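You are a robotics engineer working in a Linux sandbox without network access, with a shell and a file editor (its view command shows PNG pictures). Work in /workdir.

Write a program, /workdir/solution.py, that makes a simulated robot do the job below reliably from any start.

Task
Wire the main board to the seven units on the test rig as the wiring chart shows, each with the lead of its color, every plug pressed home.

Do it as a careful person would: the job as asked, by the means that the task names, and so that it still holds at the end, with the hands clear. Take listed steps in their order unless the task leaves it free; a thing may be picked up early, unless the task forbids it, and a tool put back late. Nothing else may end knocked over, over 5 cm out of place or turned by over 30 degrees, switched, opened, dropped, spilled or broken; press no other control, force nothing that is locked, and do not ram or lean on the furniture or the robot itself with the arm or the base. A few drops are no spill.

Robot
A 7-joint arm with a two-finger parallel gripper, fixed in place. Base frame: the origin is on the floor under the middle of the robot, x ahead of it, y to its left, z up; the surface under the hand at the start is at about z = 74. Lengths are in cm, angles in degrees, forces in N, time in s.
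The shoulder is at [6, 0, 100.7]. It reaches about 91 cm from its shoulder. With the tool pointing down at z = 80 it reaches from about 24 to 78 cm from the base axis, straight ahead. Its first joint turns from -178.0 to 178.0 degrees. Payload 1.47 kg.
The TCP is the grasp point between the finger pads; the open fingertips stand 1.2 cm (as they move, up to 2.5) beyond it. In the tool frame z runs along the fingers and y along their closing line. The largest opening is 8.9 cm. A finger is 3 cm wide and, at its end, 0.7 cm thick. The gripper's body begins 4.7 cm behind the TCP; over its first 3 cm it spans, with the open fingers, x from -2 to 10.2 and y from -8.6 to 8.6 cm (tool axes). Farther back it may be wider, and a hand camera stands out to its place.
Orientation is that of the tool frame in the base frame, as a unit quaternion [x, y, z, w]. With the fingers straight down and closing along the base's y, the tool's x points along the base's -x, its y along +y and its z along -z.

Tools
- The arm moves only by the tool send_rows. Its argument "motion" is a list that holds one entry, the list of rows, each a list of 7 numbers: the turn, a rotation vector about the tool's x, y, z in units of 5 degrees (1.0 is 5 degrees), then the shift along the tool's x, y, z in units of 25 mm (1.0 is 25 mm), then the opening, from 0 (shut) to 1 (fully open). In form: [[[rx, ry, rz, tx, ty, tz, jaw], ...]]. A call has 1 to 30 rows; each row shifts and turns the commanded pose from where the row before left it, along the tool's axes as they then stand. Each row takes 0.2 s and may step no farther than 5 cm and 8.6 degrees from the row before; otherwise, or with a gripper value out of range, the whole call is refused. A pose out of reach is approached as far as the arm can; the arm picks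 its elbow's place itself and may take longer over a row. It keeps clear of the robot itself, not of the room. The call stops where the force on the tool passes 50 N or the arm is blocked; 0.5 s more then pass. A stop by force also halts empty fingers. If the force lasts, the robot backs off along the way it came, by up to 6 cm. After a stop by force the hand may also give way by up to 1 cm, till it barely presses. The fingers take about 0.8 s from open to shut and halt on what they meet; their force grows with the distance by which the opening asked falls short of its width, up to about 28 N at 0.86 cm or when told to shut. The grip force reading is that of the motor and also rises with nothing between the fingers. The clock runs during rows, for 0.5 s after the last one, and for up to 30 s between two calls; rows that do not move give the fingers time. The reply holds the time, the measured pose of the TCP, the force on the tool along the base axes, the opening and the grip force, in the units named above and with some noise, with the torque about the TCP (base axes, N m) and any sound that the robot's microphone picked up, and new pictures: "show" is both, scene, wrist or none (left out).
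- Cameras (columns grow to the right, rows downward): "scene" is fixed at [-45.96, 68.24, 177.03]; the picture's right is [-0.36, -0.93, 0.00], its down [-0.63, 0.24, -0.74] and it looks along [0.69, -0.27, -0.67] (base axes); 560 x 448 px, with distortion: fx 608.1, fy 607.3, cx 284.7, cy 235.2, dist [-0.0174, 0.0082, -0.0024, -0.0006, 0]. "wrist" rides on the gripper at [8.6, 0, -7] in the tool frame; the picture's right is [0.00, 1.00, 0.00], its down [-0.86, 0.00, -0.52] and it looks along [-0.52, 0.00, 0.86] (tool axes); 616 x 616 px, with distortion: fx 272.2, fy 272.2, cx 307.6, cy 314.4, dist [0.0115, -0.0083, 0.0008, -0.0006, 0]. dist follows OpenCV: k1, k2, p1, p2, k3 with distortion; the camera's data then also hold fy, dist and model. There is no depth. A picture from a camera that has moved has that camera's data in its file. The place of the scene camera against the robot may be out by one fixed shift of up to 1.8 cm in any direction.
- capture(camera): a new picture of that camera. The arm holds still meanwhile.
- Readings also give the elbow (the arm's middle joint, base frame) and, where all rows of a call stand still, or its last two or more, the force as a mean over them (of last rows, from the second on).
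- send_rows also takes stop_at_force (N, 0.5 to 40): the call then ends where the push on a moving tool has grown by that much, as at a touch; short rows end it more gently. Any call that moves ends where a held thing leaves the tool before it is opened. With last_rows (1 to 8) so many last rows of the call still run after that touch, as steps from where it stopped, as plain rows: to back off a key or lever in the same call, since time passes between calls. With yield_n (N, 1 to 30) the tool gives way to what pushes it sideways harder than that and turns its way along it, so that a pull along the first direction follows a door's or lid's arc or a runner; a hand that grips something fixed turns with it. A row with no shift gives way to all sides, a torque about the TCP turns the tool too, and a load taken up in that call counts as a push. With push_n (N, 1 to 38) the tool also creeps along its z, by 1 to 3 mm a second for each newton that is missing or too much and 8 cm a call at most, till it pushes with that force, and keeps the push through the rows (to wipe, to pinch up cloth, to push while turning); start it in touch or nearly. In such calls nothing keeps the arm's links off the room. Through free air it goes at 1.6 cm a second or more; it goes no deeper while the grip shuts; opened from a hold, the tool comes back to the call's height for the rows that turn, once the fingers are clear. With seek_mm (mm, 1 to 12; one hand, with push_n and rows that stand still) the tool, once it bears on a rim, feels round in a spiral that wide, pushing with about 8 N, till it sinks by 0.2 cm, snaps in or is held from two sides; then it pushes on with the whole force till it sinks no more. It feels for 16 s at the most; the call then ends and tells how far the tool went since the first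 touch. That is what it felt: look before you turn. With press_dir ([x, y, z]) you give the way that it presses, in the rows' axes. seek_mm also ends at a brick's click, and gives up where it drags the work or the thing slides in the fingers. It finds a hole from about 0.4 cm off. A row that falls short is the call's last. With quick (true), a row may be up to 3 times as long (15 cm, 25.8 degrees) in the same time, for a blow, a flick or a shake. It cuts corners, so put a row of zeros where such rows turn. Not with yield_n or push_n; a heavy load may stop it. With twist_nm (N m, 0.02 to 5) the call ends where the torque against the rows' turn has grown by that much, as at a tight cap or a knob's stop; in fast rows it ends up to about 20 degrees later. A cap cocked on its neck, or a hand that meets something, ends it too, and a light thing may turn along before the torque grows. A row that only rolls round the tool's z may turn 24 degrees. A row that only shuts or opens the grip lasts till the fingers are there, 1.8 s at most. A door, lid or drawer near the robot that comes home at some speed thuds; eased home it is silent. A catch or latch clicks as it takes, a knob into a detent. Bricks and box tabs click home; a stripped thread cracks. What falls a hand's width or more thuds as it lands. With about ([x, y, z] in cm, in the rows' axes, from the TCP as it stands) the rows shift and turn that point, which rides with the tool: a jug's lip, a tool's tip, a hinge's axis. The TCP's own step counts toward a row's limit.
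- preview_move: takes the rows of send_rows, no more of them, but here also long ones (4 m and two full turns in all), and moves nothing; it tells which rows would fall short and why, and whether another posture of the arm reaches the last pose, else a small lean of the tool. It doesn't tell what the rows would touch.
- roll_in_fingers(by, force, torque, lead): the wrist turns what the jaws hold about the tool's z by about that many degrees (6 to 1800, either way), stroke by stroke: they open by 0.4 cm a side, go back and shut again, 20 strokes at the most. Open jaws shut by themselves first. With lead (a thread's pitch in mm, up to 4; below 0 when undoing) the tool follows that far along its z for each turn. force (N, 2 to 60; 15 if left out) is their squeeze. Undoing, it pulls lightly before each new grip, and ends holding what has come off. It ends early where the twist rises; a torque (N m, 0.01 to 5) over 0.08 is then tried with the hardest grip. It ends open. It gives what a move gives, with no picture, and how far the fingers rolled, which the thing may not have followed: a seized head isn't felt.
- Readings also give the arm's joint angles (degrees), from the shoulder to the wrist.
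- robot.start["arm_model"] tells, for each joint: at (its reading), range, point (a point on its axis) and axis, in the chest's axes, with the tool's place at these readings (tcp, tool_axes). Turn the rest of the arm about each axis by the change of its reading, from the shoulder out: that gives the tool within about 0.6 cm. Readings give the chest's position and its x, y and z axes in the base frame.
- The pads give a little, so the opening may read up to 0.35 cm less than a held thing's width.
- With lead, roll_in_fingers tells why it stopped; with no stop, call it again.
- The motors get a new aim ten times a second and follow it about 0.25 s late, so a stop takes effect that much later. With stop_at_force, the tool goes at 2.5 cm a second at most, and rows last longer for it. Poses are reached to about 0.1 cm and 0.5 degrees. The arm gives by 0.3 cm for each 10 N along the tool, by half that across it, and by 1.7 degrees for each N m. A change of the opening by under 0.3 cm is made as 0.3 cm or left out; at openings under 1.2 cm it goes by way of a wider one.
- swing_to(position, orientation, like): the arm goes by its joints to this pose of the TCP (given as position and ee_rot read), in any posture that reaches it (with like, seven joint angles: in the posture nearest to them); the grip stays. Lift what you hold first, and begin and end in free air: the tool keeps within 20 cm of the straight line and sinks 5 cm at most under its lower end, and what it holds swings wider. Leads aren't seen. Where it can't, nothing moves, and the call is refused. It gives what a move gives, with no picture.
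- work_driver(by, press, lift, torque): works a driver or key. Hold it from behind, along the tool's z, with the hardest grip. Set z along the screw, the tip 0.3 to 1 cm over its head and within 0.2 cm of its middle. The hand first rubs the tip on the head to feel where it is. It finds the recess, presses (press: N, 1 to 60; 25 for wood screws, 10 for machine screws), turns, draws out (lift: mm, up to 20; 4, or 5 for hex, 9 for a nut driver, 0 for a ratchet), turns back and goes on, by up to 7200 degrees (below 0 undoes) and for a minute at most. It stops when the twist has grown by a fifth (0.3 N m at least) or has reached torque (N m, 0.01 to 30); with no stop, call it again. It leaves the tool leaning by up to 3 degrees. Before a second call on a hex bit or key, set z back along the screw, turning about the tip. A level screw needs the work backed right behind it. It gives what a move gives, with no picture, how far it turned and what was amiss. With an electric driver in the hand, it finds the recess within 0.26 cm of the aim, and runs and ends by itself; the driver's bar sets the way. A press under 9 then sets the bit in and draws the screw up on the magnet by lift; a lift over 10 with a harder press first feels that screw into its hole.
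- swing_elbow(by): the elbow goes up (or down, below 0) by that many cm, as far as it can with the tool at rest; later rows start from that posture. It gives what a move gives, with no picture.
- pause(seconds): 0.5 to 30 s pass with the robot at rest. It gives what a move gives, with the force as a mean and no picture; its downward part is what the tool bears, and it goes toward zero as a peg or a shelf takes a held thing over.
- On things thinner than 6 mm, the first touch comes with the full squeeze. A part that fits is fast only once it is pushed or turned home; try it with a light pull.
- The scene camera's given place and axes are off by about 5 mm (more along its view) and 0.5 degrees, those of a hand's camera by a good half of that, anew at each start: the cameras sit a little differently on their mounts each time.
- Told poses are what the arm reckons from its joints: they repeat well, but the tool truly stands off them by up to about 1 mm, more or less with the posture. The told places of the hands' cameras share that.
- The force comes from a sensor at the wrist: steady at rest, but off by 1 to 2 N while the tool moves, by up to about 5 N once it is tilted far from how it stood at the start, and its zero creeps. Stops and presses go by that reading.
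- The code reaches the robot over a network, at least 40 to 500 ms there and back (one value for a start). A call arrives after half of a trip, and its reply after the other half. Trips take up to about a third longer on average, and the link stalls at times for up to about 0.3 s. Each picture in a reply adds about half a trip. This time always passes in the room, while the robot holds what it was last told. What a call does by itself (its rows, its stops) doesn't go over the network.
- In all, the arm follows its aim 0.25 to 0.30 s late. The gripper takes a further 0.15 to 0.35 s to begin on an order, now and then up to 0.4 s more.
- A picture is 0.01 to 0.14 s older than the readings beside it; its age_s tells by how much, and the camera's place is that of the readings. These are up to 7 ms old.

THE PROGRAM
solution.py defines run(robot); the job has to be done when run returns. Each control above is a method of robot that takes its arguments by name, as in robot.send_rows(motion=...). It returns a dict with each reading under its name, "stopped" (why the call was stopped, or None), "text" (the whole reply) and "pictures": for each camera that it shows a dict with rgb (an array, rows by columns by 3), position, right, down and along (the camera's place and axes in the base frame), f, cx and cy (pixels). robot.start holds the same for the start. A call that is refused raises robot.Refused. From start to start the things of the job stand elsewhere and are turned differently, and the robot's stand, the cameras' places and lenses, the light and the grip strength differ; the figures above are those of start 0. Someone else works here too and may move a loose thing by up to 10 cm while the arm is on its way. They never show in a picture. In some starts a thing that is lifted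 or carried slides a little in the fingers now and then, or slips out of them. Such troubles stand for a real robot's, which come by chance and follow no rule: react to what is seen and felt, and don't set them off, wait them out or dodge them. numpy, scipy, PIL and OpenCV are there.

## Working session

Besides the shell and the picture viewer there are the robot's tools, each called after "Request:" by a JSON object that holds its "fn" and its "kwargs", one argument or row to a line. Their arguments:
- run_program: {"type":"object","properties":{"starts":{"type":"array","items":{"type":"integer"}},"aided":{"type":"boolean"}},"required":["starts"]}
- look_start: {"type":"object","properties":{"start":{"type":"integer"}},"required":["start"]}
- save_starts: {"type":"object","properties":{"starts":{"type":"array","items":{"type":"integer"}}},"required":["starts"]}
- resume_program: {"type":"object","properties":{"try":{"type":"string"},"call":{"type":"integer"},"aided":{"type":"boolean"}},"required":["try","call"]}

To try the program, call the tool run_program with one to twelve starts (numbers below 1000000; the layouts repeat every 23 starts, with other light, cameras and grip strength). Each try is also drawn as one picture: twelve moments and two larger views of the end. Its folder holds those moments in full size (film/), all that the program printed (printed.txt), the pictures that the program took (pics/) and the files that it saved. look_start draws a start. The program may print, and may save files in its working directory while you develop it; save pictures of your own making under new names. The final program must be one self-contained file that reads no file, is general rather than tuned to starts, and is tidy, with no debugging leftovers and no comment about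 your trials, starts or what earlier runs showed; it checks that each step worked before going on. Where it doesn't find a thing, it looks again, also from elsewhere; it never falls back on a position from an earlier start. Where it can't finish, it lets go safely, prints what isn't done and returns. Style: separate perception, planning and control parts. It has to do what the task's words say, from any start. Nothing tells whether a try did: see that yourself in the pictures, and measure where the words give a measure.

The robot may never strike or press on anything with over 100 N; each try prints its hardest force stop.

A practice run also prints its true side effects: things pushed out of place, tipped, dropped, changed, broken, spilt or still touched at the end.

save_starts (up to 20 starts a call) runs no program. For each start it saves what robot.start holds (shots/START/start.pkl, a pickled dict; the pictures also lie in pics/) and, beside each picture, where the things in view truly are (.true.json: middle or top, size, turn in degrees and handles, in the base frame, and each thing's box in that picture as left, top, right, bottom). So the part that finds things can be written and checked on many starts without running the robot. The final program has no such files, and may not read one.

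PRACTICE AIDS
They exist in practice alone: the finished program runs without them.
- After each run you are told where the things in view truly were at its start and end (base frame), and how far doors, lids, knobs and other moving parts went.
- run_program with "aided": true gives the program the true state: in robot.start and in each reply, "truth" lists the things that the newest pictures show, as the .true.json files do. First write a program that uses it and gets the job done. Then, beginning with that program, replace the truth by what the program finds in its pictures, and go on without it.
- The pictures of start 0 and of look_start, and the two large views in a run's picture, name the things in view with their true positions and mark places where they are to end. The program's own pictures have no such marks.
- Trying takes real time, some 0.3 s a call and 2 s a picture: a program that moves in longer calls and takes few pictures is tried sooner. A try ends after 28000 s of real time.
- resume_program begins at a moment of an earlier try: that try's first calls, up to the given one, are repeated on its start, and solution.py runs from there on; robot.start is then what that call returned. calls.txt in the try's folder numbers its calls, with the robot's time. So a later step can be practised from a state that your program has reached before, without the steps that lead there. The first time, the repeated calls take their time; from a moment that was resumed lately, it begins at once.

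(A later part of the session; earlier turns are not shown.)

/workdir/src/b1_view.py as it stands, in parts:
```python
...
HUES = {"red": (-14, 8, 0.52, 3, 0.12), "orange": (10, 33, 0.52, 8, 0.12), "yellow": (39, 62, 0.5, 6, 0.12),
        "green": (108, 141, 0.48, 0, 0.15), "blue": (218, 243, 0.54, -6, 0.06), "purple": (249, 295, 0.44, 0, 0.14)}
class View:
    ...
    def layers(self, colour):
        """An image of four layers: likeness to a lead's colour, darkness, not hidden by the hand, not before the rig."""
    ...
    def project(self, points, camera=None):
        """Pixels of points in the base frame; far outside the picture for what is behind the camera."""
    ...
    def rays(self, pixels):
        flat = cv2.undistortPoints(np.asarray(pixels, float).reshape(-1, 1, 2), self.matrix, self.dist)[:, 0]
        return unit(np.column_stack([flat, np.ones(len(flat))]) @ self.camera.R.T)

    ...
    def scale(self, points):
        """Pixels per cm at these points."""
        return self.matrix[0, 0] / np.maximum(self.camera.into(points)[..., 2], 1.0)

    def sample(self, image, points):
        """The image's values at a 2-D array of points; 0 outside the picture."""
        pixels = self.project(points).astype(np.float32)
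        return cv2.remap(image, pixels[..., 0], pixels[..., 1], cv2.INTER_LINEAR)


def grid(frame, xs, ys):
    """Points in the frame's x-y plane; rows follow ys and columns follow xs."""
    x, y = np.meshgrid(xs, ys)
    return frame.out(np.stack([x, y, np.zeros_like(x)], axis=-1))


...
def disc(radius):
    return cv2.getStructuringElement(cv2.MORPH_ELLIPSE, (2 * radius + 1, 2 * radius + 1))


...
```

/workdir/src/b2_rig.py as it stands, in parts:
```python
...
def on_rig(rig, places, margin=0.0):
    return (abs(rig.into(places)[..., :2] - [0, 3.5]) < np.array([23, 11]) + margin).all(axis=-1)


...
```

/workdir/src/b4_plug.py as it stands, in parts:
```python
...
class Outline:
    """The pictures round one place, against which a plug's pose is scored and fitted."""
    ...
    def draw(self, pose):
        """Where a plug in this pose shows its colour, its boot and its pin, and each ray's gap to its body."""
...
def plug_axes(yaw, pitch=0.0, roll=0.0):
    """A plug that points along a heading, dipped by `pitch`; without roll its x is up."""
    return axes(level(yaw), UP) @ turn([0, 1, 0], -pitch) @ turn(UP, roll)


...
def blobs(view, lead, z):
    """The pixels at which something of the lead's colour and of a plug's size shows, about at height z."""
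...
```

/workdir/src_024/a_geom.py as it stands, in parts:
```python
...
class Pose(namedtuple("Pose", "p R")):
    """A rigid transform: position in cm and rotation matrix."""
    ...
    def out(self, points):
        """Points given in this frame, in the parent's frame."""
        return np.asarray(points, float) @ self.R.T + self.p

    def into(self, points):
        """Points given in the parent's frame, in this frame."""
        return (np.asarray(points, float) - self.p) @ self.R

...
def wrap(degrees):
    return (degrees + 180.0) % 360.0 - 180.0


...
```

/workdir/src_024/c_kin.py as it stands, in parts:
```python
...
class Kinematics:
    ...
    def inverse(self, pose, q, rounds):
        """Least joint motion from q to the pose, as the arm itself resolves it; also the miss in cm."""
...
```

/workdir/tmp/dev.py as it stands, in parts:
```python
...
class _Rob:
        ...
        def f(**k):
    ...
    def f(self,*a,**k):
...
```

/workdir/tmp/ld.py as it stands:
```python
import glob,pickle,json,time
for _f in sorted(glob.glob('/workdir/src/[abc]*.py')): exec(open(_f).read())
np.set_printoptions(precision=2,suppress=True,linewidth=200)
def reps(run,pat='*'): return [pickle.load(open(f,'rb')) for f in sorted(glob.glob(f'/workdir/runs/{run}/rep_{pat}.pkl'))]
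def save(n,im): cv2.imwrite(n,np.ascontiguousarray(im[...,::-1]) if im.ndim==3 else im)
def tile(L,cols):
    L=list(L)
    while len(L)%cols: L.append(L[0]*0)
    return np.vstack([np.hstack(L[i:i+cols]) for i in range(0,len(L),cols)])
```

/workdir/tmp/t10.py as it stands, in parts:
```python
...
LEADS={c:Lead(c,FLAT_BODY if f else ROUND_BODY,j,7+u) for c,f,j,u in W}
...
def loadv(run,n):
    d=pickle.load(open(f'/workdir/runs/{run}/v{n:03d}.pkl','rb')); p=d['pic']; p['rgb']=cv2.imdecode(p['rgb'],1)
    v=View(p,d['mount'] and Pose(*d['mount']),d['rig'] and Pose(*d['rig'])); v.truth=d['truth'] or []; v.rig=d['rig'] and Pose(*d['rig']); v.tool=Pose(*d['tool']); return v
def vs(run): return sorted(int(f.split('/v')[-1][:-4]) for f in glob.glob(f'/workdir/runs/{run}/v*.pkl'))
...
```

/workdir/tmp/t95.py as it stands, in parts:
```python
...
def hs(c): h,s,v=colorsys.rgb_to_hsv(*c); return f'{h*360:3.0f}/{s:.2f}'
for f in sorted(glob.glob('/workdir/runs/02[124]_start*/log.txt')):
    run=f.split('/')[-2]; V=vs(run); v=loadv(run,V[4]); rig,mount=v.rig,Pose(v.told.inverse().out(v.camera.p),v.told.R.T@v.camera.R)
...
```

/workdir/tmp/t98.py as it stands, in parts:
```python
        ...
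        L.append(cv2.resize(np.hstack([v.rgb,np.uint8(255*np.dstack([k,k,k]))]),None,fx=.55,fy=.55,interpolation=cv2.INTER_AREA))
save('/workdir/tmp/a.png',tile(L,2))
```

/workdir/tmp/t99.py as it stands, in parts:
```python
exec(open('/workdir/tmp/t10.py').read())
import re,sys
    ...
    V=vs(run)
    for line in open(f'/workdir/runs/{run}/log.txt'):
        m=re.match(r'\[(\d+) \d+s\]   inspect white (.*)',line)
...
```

```bash
cd /workdir && grep -n "green\|start_over\|SETBACK" runs/024_start57/log.txt | cut -c1-170 | head -70
```

```text
3:[16 31s] scan (-36, 6) blue:(-40,24)(-40,-5) white:(-32,17c)(-28,-12) green:(-40,-16)(-43,12)b0.1 orange:(-34,23)(-33,-6)
9:[39 81s] scan (-36, 6) blue:(-40,24)(-40,-5) green:(-40,-16)(-43,12) orange:(-34,23c)(-33,-6)b0.4
26:[108 230s] SETBACK grasp something is in the way of the white plug w 2.81 q [ 40.  70. -52.  79.  17. 106. 139.]
35:[170 346s] == connect_board green
36:[184 377s]   inspect green [-40.  -16.1   0.5] [-82.  -0.   0.] h 0.0 
38:[193 395s] == lay_down green
41:[203 424s] == connect_board green
42:[205 428s] scan (0, -10) yellow:(27,-18)(32,11) green:(15,-12)(-13,-13)
43:[211 438s]   inspect green [-13.3 -13.7   1.1] [-174.    9.  111.] h 0.0 
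44:[221 455s] SETBACK grasp the fingers did not close squarely on the green plug w 1.81 q [  87.  -93. -105.  121.  -40.   66.  -79.]
45:[224 460s] == connect_board green
46:[226 463s] scan (0, -10) yellow:(27,-18)(32,11) green:(-13,-14)(15,-12)
47:[235 478s]   inspect green [ 15.  -12.3   0.5] [ 2. -0.  0.] h 0.0 
52:[267 542s] == connect_other_end green
53:[284 567s]   inspect green NONE [ -7. -13.   1.]
54:[301 592s]   inspect green NONE [ 19. -13.   1.]
55:[319 626s]   inspect green NONE [-2.  3.  3.]
56:[334 654s]   inspect green NONE [16.  3.  3.]
57:[334 654s] SETBACK connect_other_end the free green plug cannot be taken w 2.59 q [-56.  40.  16.  84.  30.  68. -79.]
58:[336 657s] == connect_other_end green
59:[352 682s]   inspect green NONE [ -7. -13.   1.]
60:[369 706s]   inspect green NONE [ 19. -13.   1.]
61:[386 734s]   inspect green NONE [-2.  3.  3.]
62:[400 757s]   inspect green NONE [16.  3.  3.]
63:[400 757s] SETBACK connect_other_end the free green plug cannot be taken w 2.59 q [-72.  58.  53.  70. -11.  74. -99.]
64:[402 760s] == connect_other_end green
65:[424 801s]   inspect green NONE [ -7. -13.   1.]
66:[443 828s]   inspect green NONE [ 19. -13.   1.]
67:[459 857s]   inspect green NONE [-2.  3.  3.]
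68:[471 878s]   inspect green NONE [16.  3.  3.]
69:[471 878s] == start_over green
71:[482 900s]   took seated green 5 lean 50 w 1.8 open 2.7 tipx -0.34 side 0 width 1.81
72:[482 900s] == lay_down green
75:[490 924s] == connect_board green
77:[498 941s]   inspect green [ 12.9 -13.5   0.8] [-4. 16. -0.] h 0.0 
82:[532 1007s] == connect_other_end green
83:[549 1033s]   inspect green NONE [ -7. -13.   1.]
84:[566 1061s]   inspect green NONE [ 19. -13.   1.]
85:[584 1095s]   inspect green NONE [-2.  3.  3.]
90:[608 1146s]   inspect green NONE [16.  3.  3.]
91:[608 1146s] SETBACK connect_other_end the free green plug cannot be taken w 2.59 q [-56. -10.  17. 169. -74. -31.  70.]
92:[610 1149s] == connect_other_end green
94:[626 1175s]   inspect green NONE [ -7. -13.   1.]
95:[643 1202s]   inspect green NONE [ 19. -13.   1.]
96:[660 1230s]   inspect green NONE [-2.  3.  3.]
97:[679 1261s]   inspect green NONE [16.  3.  3.]
98:[679 1261s] SETBACK connect_other_end the free green plug cannot be taken w 2.59 q [-131.   64.   90.  153.  -46.   36.  -13.]
99:[681 1267s] == connect_other_end green
100:[703 1306s]   inspect green NONE [ -7. -13.   1.]
101:[722 1333s]   inspect green NONE [ 19. -13.   1.]
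102:[740 1365s]   inspect green NONE [-2.  3.  3.]
104:[755 1391s]   inspect green NONE [16.  3.  3.]
105:[755 1391s] == start_over green
107:[766 1414s]   took seated green 5 lean 50 w 1.8 open 2.7 tipx -0.35 side 0 width 1.81
108:[766 1414s] == lay_down green
111:[774 1437s] == connect_board green
112:[780 1447s]   inspect green [ 12.9 -13.6   0.8] [-3. 17. -0.] h 0.0 
117:[814 1516s] == connect_other_end green
118:[831 1545s]   inspect green NONE [ -7. -13.   1.]
119:[848 1573s]   inspect green NONE [ 19. -13.   1.]
120:[866 1607s]   inspect green NONE [-2.  3.  3.]
122:[886 1653s]   inspect green NONE [16.  3.  3.]
123:[886 1653s] SETBACK connect_other_end the free green plug cannot be taken w 2.59 q [  40.  -61.  -84.  169. -104.   28.   75.]
124:[888 1656s] == connect_other_end green
125:[906 1688s]   inspect green NONE [ -7. -13.   1.]
126:[923 1714s]   inspect green NONE [ 19. -13.   1.]
127:[940 1743s]   inspect green NONE [-2.  3.  3.]
128:[958 1774s]   inspect green NONE [16.  3.  3.]
129:[958 1774s] SETBACK connect_other_end the free green plug cannot be taken w 2.59 q [  -9.   23.  -40.  133. -112.  -60.   68.]
130:[960 1779s] == connect_other_end green
```

```bash
cd /workdir && python - <<'E'
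exec(open('/workdir/tmp/t10.py').read())
run='024_start57'; V=[n for n in vs(run) if 267<n<=284 or 532<n<=549 or 402<n<=424]; print(V); L=[]
for n in V:
    v=loadv(run,n); P=Pose(v.rig.out([-9,-10.5,1.5]),np.eye(3)); c=v.project(P.p); s=v.scale(P.p)*7; k=240/(2*s)
    M=np.array([[k,0,120-k*c[0]],[0,k,120-k*c[1]]]); im=cv2.warpAffine(v.rgb,M,(240,240),flags=cv2.INTER_CUBIC)
    im=np.uint8(255*(im/255)**.7)
    for b in blobs(v,LEADS['green'],75.2): cv2.circle(im,tuple((M@np.r_[b,1]).astype(int).tolist()),3,(255,0,255),-1)
    cv2.putText(im,f'{n} {v.rig.into(v.camera.p).round().astype(int)}',(3,14),0,.45,(255,255,0)); L.append(im)
save('/workdir/tmp/a.png',tile(L,6))
E
```

```text
[271, 273, 278, 280, 282, 284, 406, 408, 413, 415, 422, 424, 536, 538, 543, 545, 547, 549]
```

View /workdir/tmp/a.png

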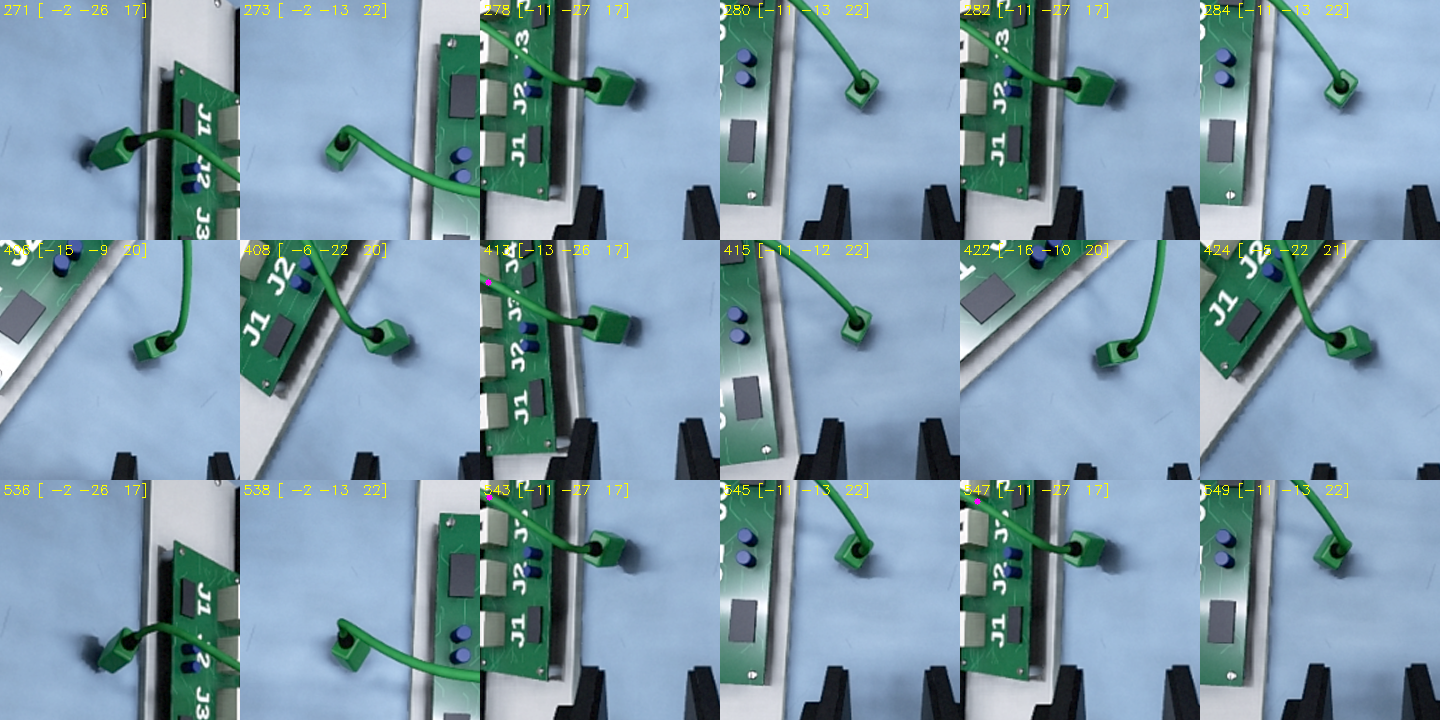

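```bash
cd /workdir && python - <<'E'
exec(open('/workdir/tmp/t10.py').read())
run='024_start57'; L=[]
for n in (271,273,278,280,406,408,536,538):
    v=loadv(run,n); P=Pose(v.rig.out([-9,-10.5,1.5]),np.eye(3)); c=v.project(P.p); s=v.scale(P.p)*7; k=240/(2*s)
    M=np.array([[k,0,120-k*c[0]],[0,k,120-k*c[1]]]); w=lambda im:cv2.warpAffine(im,M,(240,240),flags=cv2.INTER_NEAREST)
    H=w(v.hsv); m=(H[...,0]>90)&(H[...,0]<170)&(H[...,1]>.3); m[:70]=0; m[180:]=0; m[:,:85]=0; m[:,165:]=0; m=cv2.erode(np.uint8(m),disc(3))>0
    print(n,[np.percentile(H[m][:,i],[10,50,90]) for i in range(3)])
    k=w(v.layers('green')[...,0]); L+=[w(v.rgb),np.uint8(255*np.dstack([k,k,k]))]
save('/workdir/tmp/a.png',tile(L,6))
E
```

```text
271 [array([135.27, 144.97, 156.88]), array([0.71, 0.87, 0.92]), array([0.15, 0.18, 0.39])]
273 [array([135.41, 137.65, 141.94]), array([0.6 , 0.77, 0.86]), array([0.17, 0.39, 0.49])]
278 [array([138.31, 142.24, 144.38]), array([0.59, 0.89, 0.92]), array([0.18, 0.2 , 0.46])]
280 [array([130.03, 142.72, 149.4 ]), array([0.38, 0.64, 0.93]), array([0.04, 0.28, 0.57])]
406 [array([139.01, 140.44, 158.55]), array([0.56, 0.74, 0.89]), array([0.16, 0.3 , 0.51])]
408 [array([136.93, 142.86, 154.82]), array([0.5 , 0.76, 0.85]), array([0.22, 0.3 , 0.52])]
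536 [array([130.59, 138.34, 148.82]), array([0.69, 0.82, 0.93]), array([0.1 , 0.18, 0.33])]
538 [array([133.6 , 136.46, 143.42]), array([0.7 , 0.79, 0.88]), array([0.16, 0.34, 0.46])]
```

View /workdir/tmp/a.png

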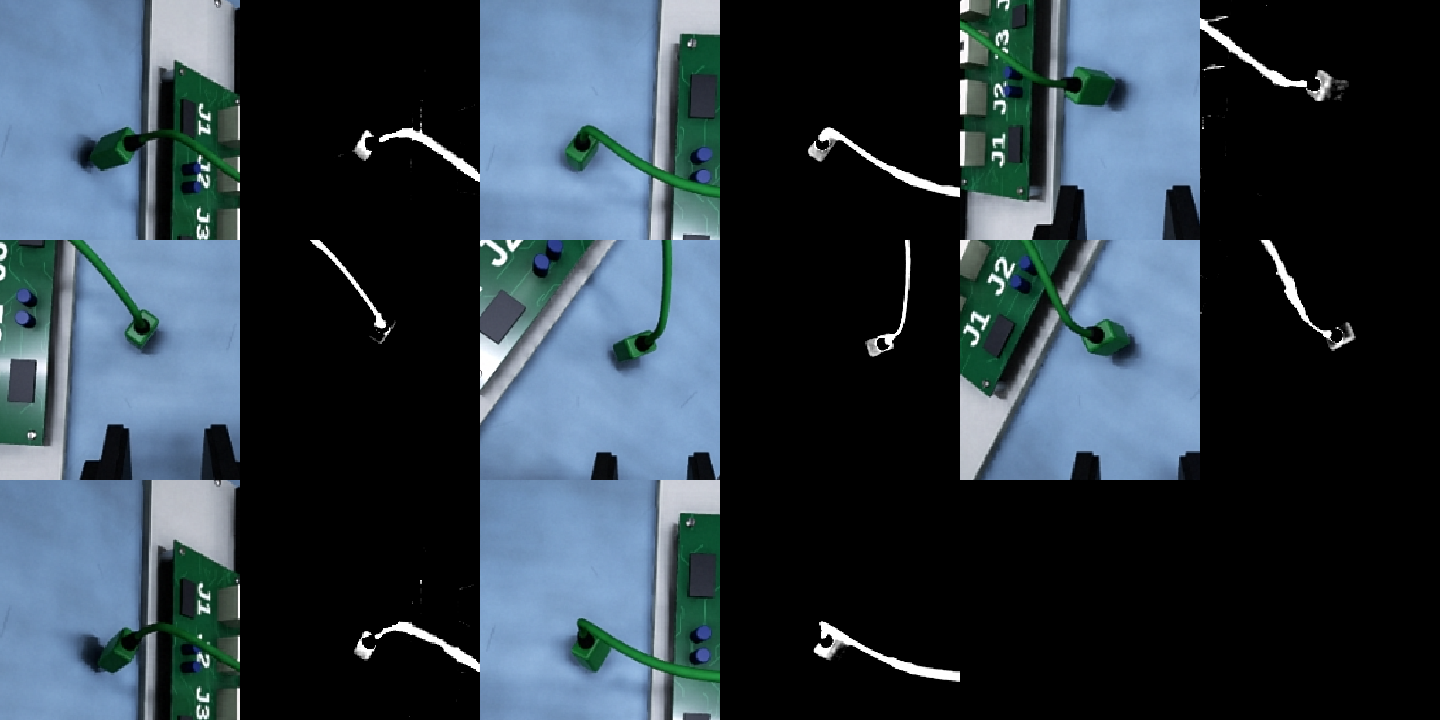

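```bash
cd /workdir && cat > tmp/t100.py <<'E'
exec(open('/workdir/tmp/t10.py').read())
import re,sys
from multiprocessing import Pool
def work(run):
    out=[]; V=vs(run); cnt={}
    for l in open(f'/workdir/runs/{run}/log.txt'):
        m=re.match(r'\[(\d+) \d+s\]   inspect (\w+) \[(.*?)\] \[(.*?)\] h (\S+)',l)
        if not m: continue
        c=m[2]; cnt[c]=cnt.get(c,0)+1
        if cnt[c]>4: continue
        a=[float(x) for x in m[3].split()+m[4].split()]; i=V.index(int(m[1]))
        for n in V[i-1:i+1]:
            v=loadv(run,n); P=v.rig@Pose(np.array(a[:3]),plug_axes(*a[3:])); lead=LEADS[c]
            if on_rig(v.rig,P.p): continue
            O=Outline([v],lead,P.p,0.12); shell,boot,pin,gap=O.draw(P); k=(shell>.95)&(gap<-0.2)
            px=v.project(O.origins.T[k]+20*O.rays.T[k]).round().astype(int); px=px[(px>0).all(1)&(px<[615,400]).all(1)]
            pts=grid(v.rig,np.arange(-50.,51),np.arange(-20.,21)); col=v.sample(v.smooth[:500],pts)[~on_rig(v.rig,pts,2.)]; lit=col[col.min(1)>.15]
            if len(px)>20: out.append((run,c,v.smooth[px[:,1],px[:,0]],np.median(np.log(lit[:,2]/lit[:,0])),np.median(np.log(lit[:,1]**2/lit[:,0]/lit[:,2]))))
    top=loadv(run,V[4]); t=loadv(run,V[0]); t.camera=t.told@(top.told.inverse()@top.camera)
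    B=t.sample(t.smooth,top.rig.out([[[u,vv,1.85] for u in np.arange(-13,13,.3)] for vv in (-6,-5.8,-3.9,1.9)])).reshape(-1,3); out.append((run,'board',B[B[:,1]>1.3*B[:,0]],0,0))
    return out
runs=[f.split('/')[-2] for f in sorted(glob.glob('/workdir/runs/02[124]_start*/log.txt'))]
with Pool(2) as p: R=sum(p.map(work,runs),[])
pickle.dump(R,open('/workdir/tmp/cols.pkl','wb'))
E
time python tmp/t100.py; cat > tmp/t101.py <<'E'
exec(open('/workdir/tmp/t10.py').read())
R=pickle.load(open('/workdir/tmp/cols.pkl','rb'))
runs=sorted({r[0] for r in R},key=lambda run:np.median([r[3] for r in R if r[0]==run and r[1]!='board']))
print('limits',{c:h[:3] for c,h in HUES.items()})
for run in runs:
    br,g=np.median([r[3:] for r in R if r[0]==run and r[1]!='board'],0); s=f'{run[1:3]}_{run[9:]:2} {br:.2f} {g:+.2f} '
    for c in list(HUES)+['board']:
        A=[r[2] for r in R if r[0]==run and r[1]==c]
        if not A: s+=' '*19; continue
        H=cv2.cvtColor(np.vstack(A)[None],cv2.COLOR_RGB2HSV)[0]; h=H[:,0]
        if c in('red','orange'): h=wrap(h)
        s+=' |%4.0f%4.0f%4.0f s%.2f'%(*np.percentile(h,[5,50,95]),np.percentile(H[:,1],5))
    print(s)
E
python tmp/t101.py
```

```text
limits {'red': (-14, 8, 0.52), 'orange': (10, 33, 0.52), 'yellow': (39, 62, 0.5), 'green': (108, 141, 0.48), 'blue': (218, 243, 0.54), 'purple': (249, 295, 0.44)}
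24_52 0.10 +0.11  |   1   3   4 s0.84 |  14  22  25 s0.84 |  43  48  56 s0.74 | 110 122 127 s0.56 | 222 224 226 s0.60 | 277 286 290 s0.58 | 106 127 136 s0.38
22_30 0.24 +0.11                                                           | 117 125 129 s0.55                                       | 113 134 140 s0.33
22_25 0.24 +0.08  |  -0   3   5 s0.62 |  13  22  23 s0.75 |  49  52  54 s0.70 | 116 128 134 s0.37 | 221 225 233 s0.59 | 259 274 279 s0.54 | 126 139 143 s0.28
21_11 0.27 +0.09  |   1   3   4 s0.71 |  15  23  24 s0.83 |  47  50  51 s0.73 | 121 127 137 s0.44 | 222 224 228 s0.66 | 267 276 284 s0.44 | 126 139 143 s0.29
21_10 0.29 +0.10  |  -1   3   4 s0.70 |  13  23  25 s0.72 |  47  52  60 s0.40 | 121 128 131 s0.48 | 222 225 229 s0.55 | 266 274 280 s0.42 | 128 139 143 s0.28
24_46 0.31 +0.05  |   1   2   3 s0.67 |  15  19  24 s0.85 |  47  49  52 s0.74 | 126 129 132 s0.66 | 225 226 231 s0.59 | 263 274 275 s0.62 | 135 142 148 s0.29
22_26 0.31 +0.10  |  -0   3   4 s0.62 |  18  24  35 s0.53 |  49  53  59 s0.69 | 124 128 131 s0.42 | 222 224 227 s0.54 | 263 272 275 s0.59 | 130 141 145 s0.27
24_48 0.32 +0.11  |  -0   2   5 s0.63 |  15  23  31 s0.73 |  49  52  54 s0.67 | 124 129 135 s0.46 | 222 223 231 s0.69 | 263 269 271 s0.56 | 131 141 144 s0.29
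21_4  0.33 +0.16  |  -1   3   6 s0.43 |  21  29  36 s0.51 |  50  56  59 s0.59 | 129 131 136 s0.54 | 220 222 231 s0.61 | 263 269 274 s0.34 | 139 142 145 s0.28
21_1  0.33 +0.11  |   0   3   3 s0.80 |  13  21  26 s0.77 |  47  50  52 s0.74 | 123 128 130 s0.40 | 223 224 232 s0.69 | 260 273 275 s0.55 | 138 142 145 s0.28
22_28 0.34 +0.11  |   0   2   3 s0.76 |  16  21  25 s0.82 |  48  51  53 s0.77 | 120 128 131 s0.42 | 224 225 227 s0.70 | 267 272 275 s0.55 | 130 141 146 s0.29
22_23 0.35 +0.07  |  -1   2   2 s0.72 |  16  20  27 s0.53 |  48  50  60 s0.61 | 128 131 136 s0.64 | 223 226 232 s0.51 | 257 271 274 s0.51 | 140 144 147 s0.32
24_51 0.35 +0.10  |   0   2   3 s0.73 |  13  21  27 s0.78 |  46  51  52 s0.67 | 128 131 135 s0.53 | 223 225 228 s0.69 | 260 271 272 s0.58 | 138 143 146 s0.28
21_7  0.35 +0.09  |  -0   2   3 s0.58 |  16  21  27 s0.78 |  47  52  56 s0.64 | 126 130 136 s0.47 | 224 225 227 s0.54 | 264 271 273 s0.55 | 134 142 145 s0.28
22_29 0.38 +0.09  |  -1   2   3 s0.77 |  16  23  27 s0.72 |  48  51  52 s0.74 | 130 131 137 s0.51 | 223 225 228 s0.67 | 260 269 271 s0.58 | 142 145 147 s0.30
24_54 0.38 +0.09  |   0   2   3 s0.55 |  16  22  25 s0.78 |  48  51  52 s0.72 | 129 131 136 s0.49 | 222 224 227 s0.58 | 264 269 272 s0.50 | 141 144 147 s0.28
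24_49 0.38 +0.04  |  -1   1   2 s0.76 |  16  20  22 s0.84 |  45  49  50 s0.73 | 127 131 135 s0.56 | 225 226 231 s0.73 | 264 271 272 s0.60 | 142 145 149 s0.34
24_55 0.39 +0.07  |  -1   1   2 s0.48 |  15  22  28 s0.74 |  50  52  54 s0.66 | 130 132 137 s0.51 | 223 225 233 s0.70 | 263 269 270 s0.54 | 147 148 154 s0.28
21_5  0.40 +0.04  |  -2   0   1 s0.54 |  10  20  25 s0.60 |  45  50  51 s0.68 | 126 133 137 s0.70 | 224 226 229 s0.66 | 260 269 270 s0.54 | 147 149 158 s0.30
21_9  0.40 +0.10                                                           | 131 132 137 s0.51                    | 263 268 271 s0.57 | 143 146 153 s0.36
21_0  0.40 +0.11  |  -2   2   3 s0.79                    |  49  53  55 s0.74 | 128 131 136 s0.61                    | 265 269 270 s0.58 | 141 144 154 s0.29
24_50 0.41 +0.04  |  -3   1   1 s0.74 |  16  22  27 s0.70 |  49  51  53 s0.55 | 127 134 137 s0.48 | 223 226 235 s0.70 | 264 268 273 s0.31 | 146 149 157 s0.32
21_8  0.41 +0.13  |  -0   2   2 s0.56 |  11  21  26 s0.78 |  48  52  53 s0.74 | 127 130 132 s0.43 | 221 225 231 s0.53 | 262 269 269 s0.53 | 144 146 148 s0.27
24_47 0.42 +0.05  |  -1   1   2 s0.74 |  15  23  28 s0.73 |  51  54  55 s0.63 | 132 134 139 s0.57 | 222 226 233 s0.74 | 260 268 270 s0.64 | 149 150 160 s0.31
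22_31 0.43 +0.07  |  -0   1   2 s0.69 |  14  20  26 s0.78 |  48  51  53 s0.68 | 129 132 138 s0.45 | 224 225 227 s0.72 | 266 268 269 s0.56 | 147 150 160 s0.30
21_2  0.43 +0.12  |  -1   1   2 s0.66 |  12  23  30 s0.73 |  51  55  56 s0.69 | 131 133 137 s0.49 | 220 225 233 s0.50 | 255 266 269 s0.58 | 147 149 157 s0.31
22_32 0.45 +0.14  |  -2   2   2 s0.78 |  16  22  29 s0.65 |  54  55  57 s0.49 | 131 133 135 s0.49 | 221 224 233 s0.58 | 261 265 267 s0.48 | 146 147 151 s0.32
24_56 0.46 +0.09  |  -2   1   2 s0.66 |  14  22  28 s0.72 |  52  54  55 s0.44 | 134 135 141 s0.67 | 223 225 227 s0.83 | 261 265 267 s0.55 | 149 151 160 s0.31
21_3  0.47 +0.09  |  -2   1   2 s0.67 |  13  21  25 s0.79 |  47  53  55 s0.61 | 133 134 136 s0.54 | 224 225 232 s0.65 | 261 266 268 s0.51 | 146 149 159 s0.29
22_34 0.47 +0.09  |  -1   1   2 s0.78 |  13  22  26 s0.70 |  51  52  54 s0.72 | 129 135 139 s0.53 | 223 225 229 s0.67 | 259 265 267 s0.57 | 149 150 161 s0.28
22_33 0.49 +0.04  |  -1   0   2 s0.71 |  14  20  23 s0.78 |  49  52  54 s0.72 | 133 135 137 s0.72 | 225 226 229 s0.76 | 262 266 268 s0.62 | 149 152 170 s0.28
22_24 0.49 +0.08  |  -1   1   2 s0.78                    |  49  51  53 s0.71 | 132 134 139 s0.50                    | 257 264 267 s0.61 | 148 151 167 s0.26
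21_6  0.52 +0.08  |  -2   1   2 s0.59 |  13  21  26 s0.72 |  52  53  56 s0.73 | 133 135 141 s0.67 | 224 225 228 s0.73 | 260 264 266 s0.60 | 150 153 170 s0.27
24_53 0.54 +0.04  |  -3   0   1 s0.73 |  15  19  23 s0.75 |  50  54  56 s0.70 | 134 136 140 s0.60 | 225 226 230 s0.76 | 258 264 265 s0.70 | 152 156 182 s0.27
24_57 0.55 +0.01                                        |  48  50  51 s0.62 | 132 137 140 s0.60                    | 258 263 265 s0.58 | 153 157 177 s0.28
22_27 0.58 +0.04                                        |  50  53  54 s0.68 | 130 137 141 s0.63                    | 257 261 263 s0.62 | 153 156 177 s0.29
real	0m58.099s
user	1m51.160s
sys	0m3.562s
```

```bash
cd /workdir && cat > tmp/t102.py <<'E'
exec(open('/workdir/tmp/t10.py').read())
for run in ('024_start52','024_start57','024_start46','024_start53','022_start30'):
    A=[]
    for n in vs(run)[4:130]:
        v=loadv(run,n); pts=grid(v.rig,np.arange(-50.,51),np.arange(-20.,15)); col=v.sample(v.smooth[:500],pts)[~on_rig(v.rig,pts,2.)]; lit=col[col.min(1)>.15]
        if len(lit)>0: A.append((n,len(lit),np.median(np.log(lit[:,2]/lit[:,0])),np.median(np.log(lit[:,1]**2/lit[:,0]/lit[:,2]))))
        else: A.append((n,0,np.nan,np.nan))
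    A=np.array(A); m=np.nanmedian(A[:,2]); print(run,'br',np.nanpercentile(A[:,2],[0,5,25,50,75,95,100]),'g',np.nanpercentile(A[:,3],[0,5,50,95,100]),'few',(A[:,1]<50).sum(),len(A))
    print('   ',[(int(a[0]),int(a[1]),round(a[2],2)) for a in A if abs(a[2]-m)>.13][:14])
E
python tmp/t102.py | sed 's/np.float64//g'
```

```text
024_start52 br [0.06 0.07 0.09 0.1  0.12 0.14 0.19] g [0.09 0.1  0.11 0.12 0.12] few 2 126
    []
024_start57 br [0.   0.48 0.51 0.53 0.55 0.56 0.58] g [-0.02  0.    0.01  0.02  0.02] few 2 126
    [(129, 14, (0.18)), (140, 9, (0.0))]
024_start46 br [0.26 0.29 0.31 0.31 0.32 0.35 0.38] g [0.04 0.04 0.05 0.06 0.07] few 13 124
    []
024_start53 br [0.41 0.51 0.53 0.54 0.55 0.56 0.58] g [0.01 0.02 0.03 0.05 0.06] few 11 119
    [(295, 7, (0.41))]
022_start30 br [-0.14 -0.09  0.19  0.21  0.24  0.26  0.26] g [0.1  0.1  0.11 0.12 0.13] few 3 88
    [(143, 733, (0.06)), (162, 727, (-0.13)), (230, 714, (-0.14)), (357, 741, (-0.13)), (420, 698, (0.07)), (574, 658, (-0.06)), (701, 687, (-0.1)), (782, 683, (-0.14))]
```

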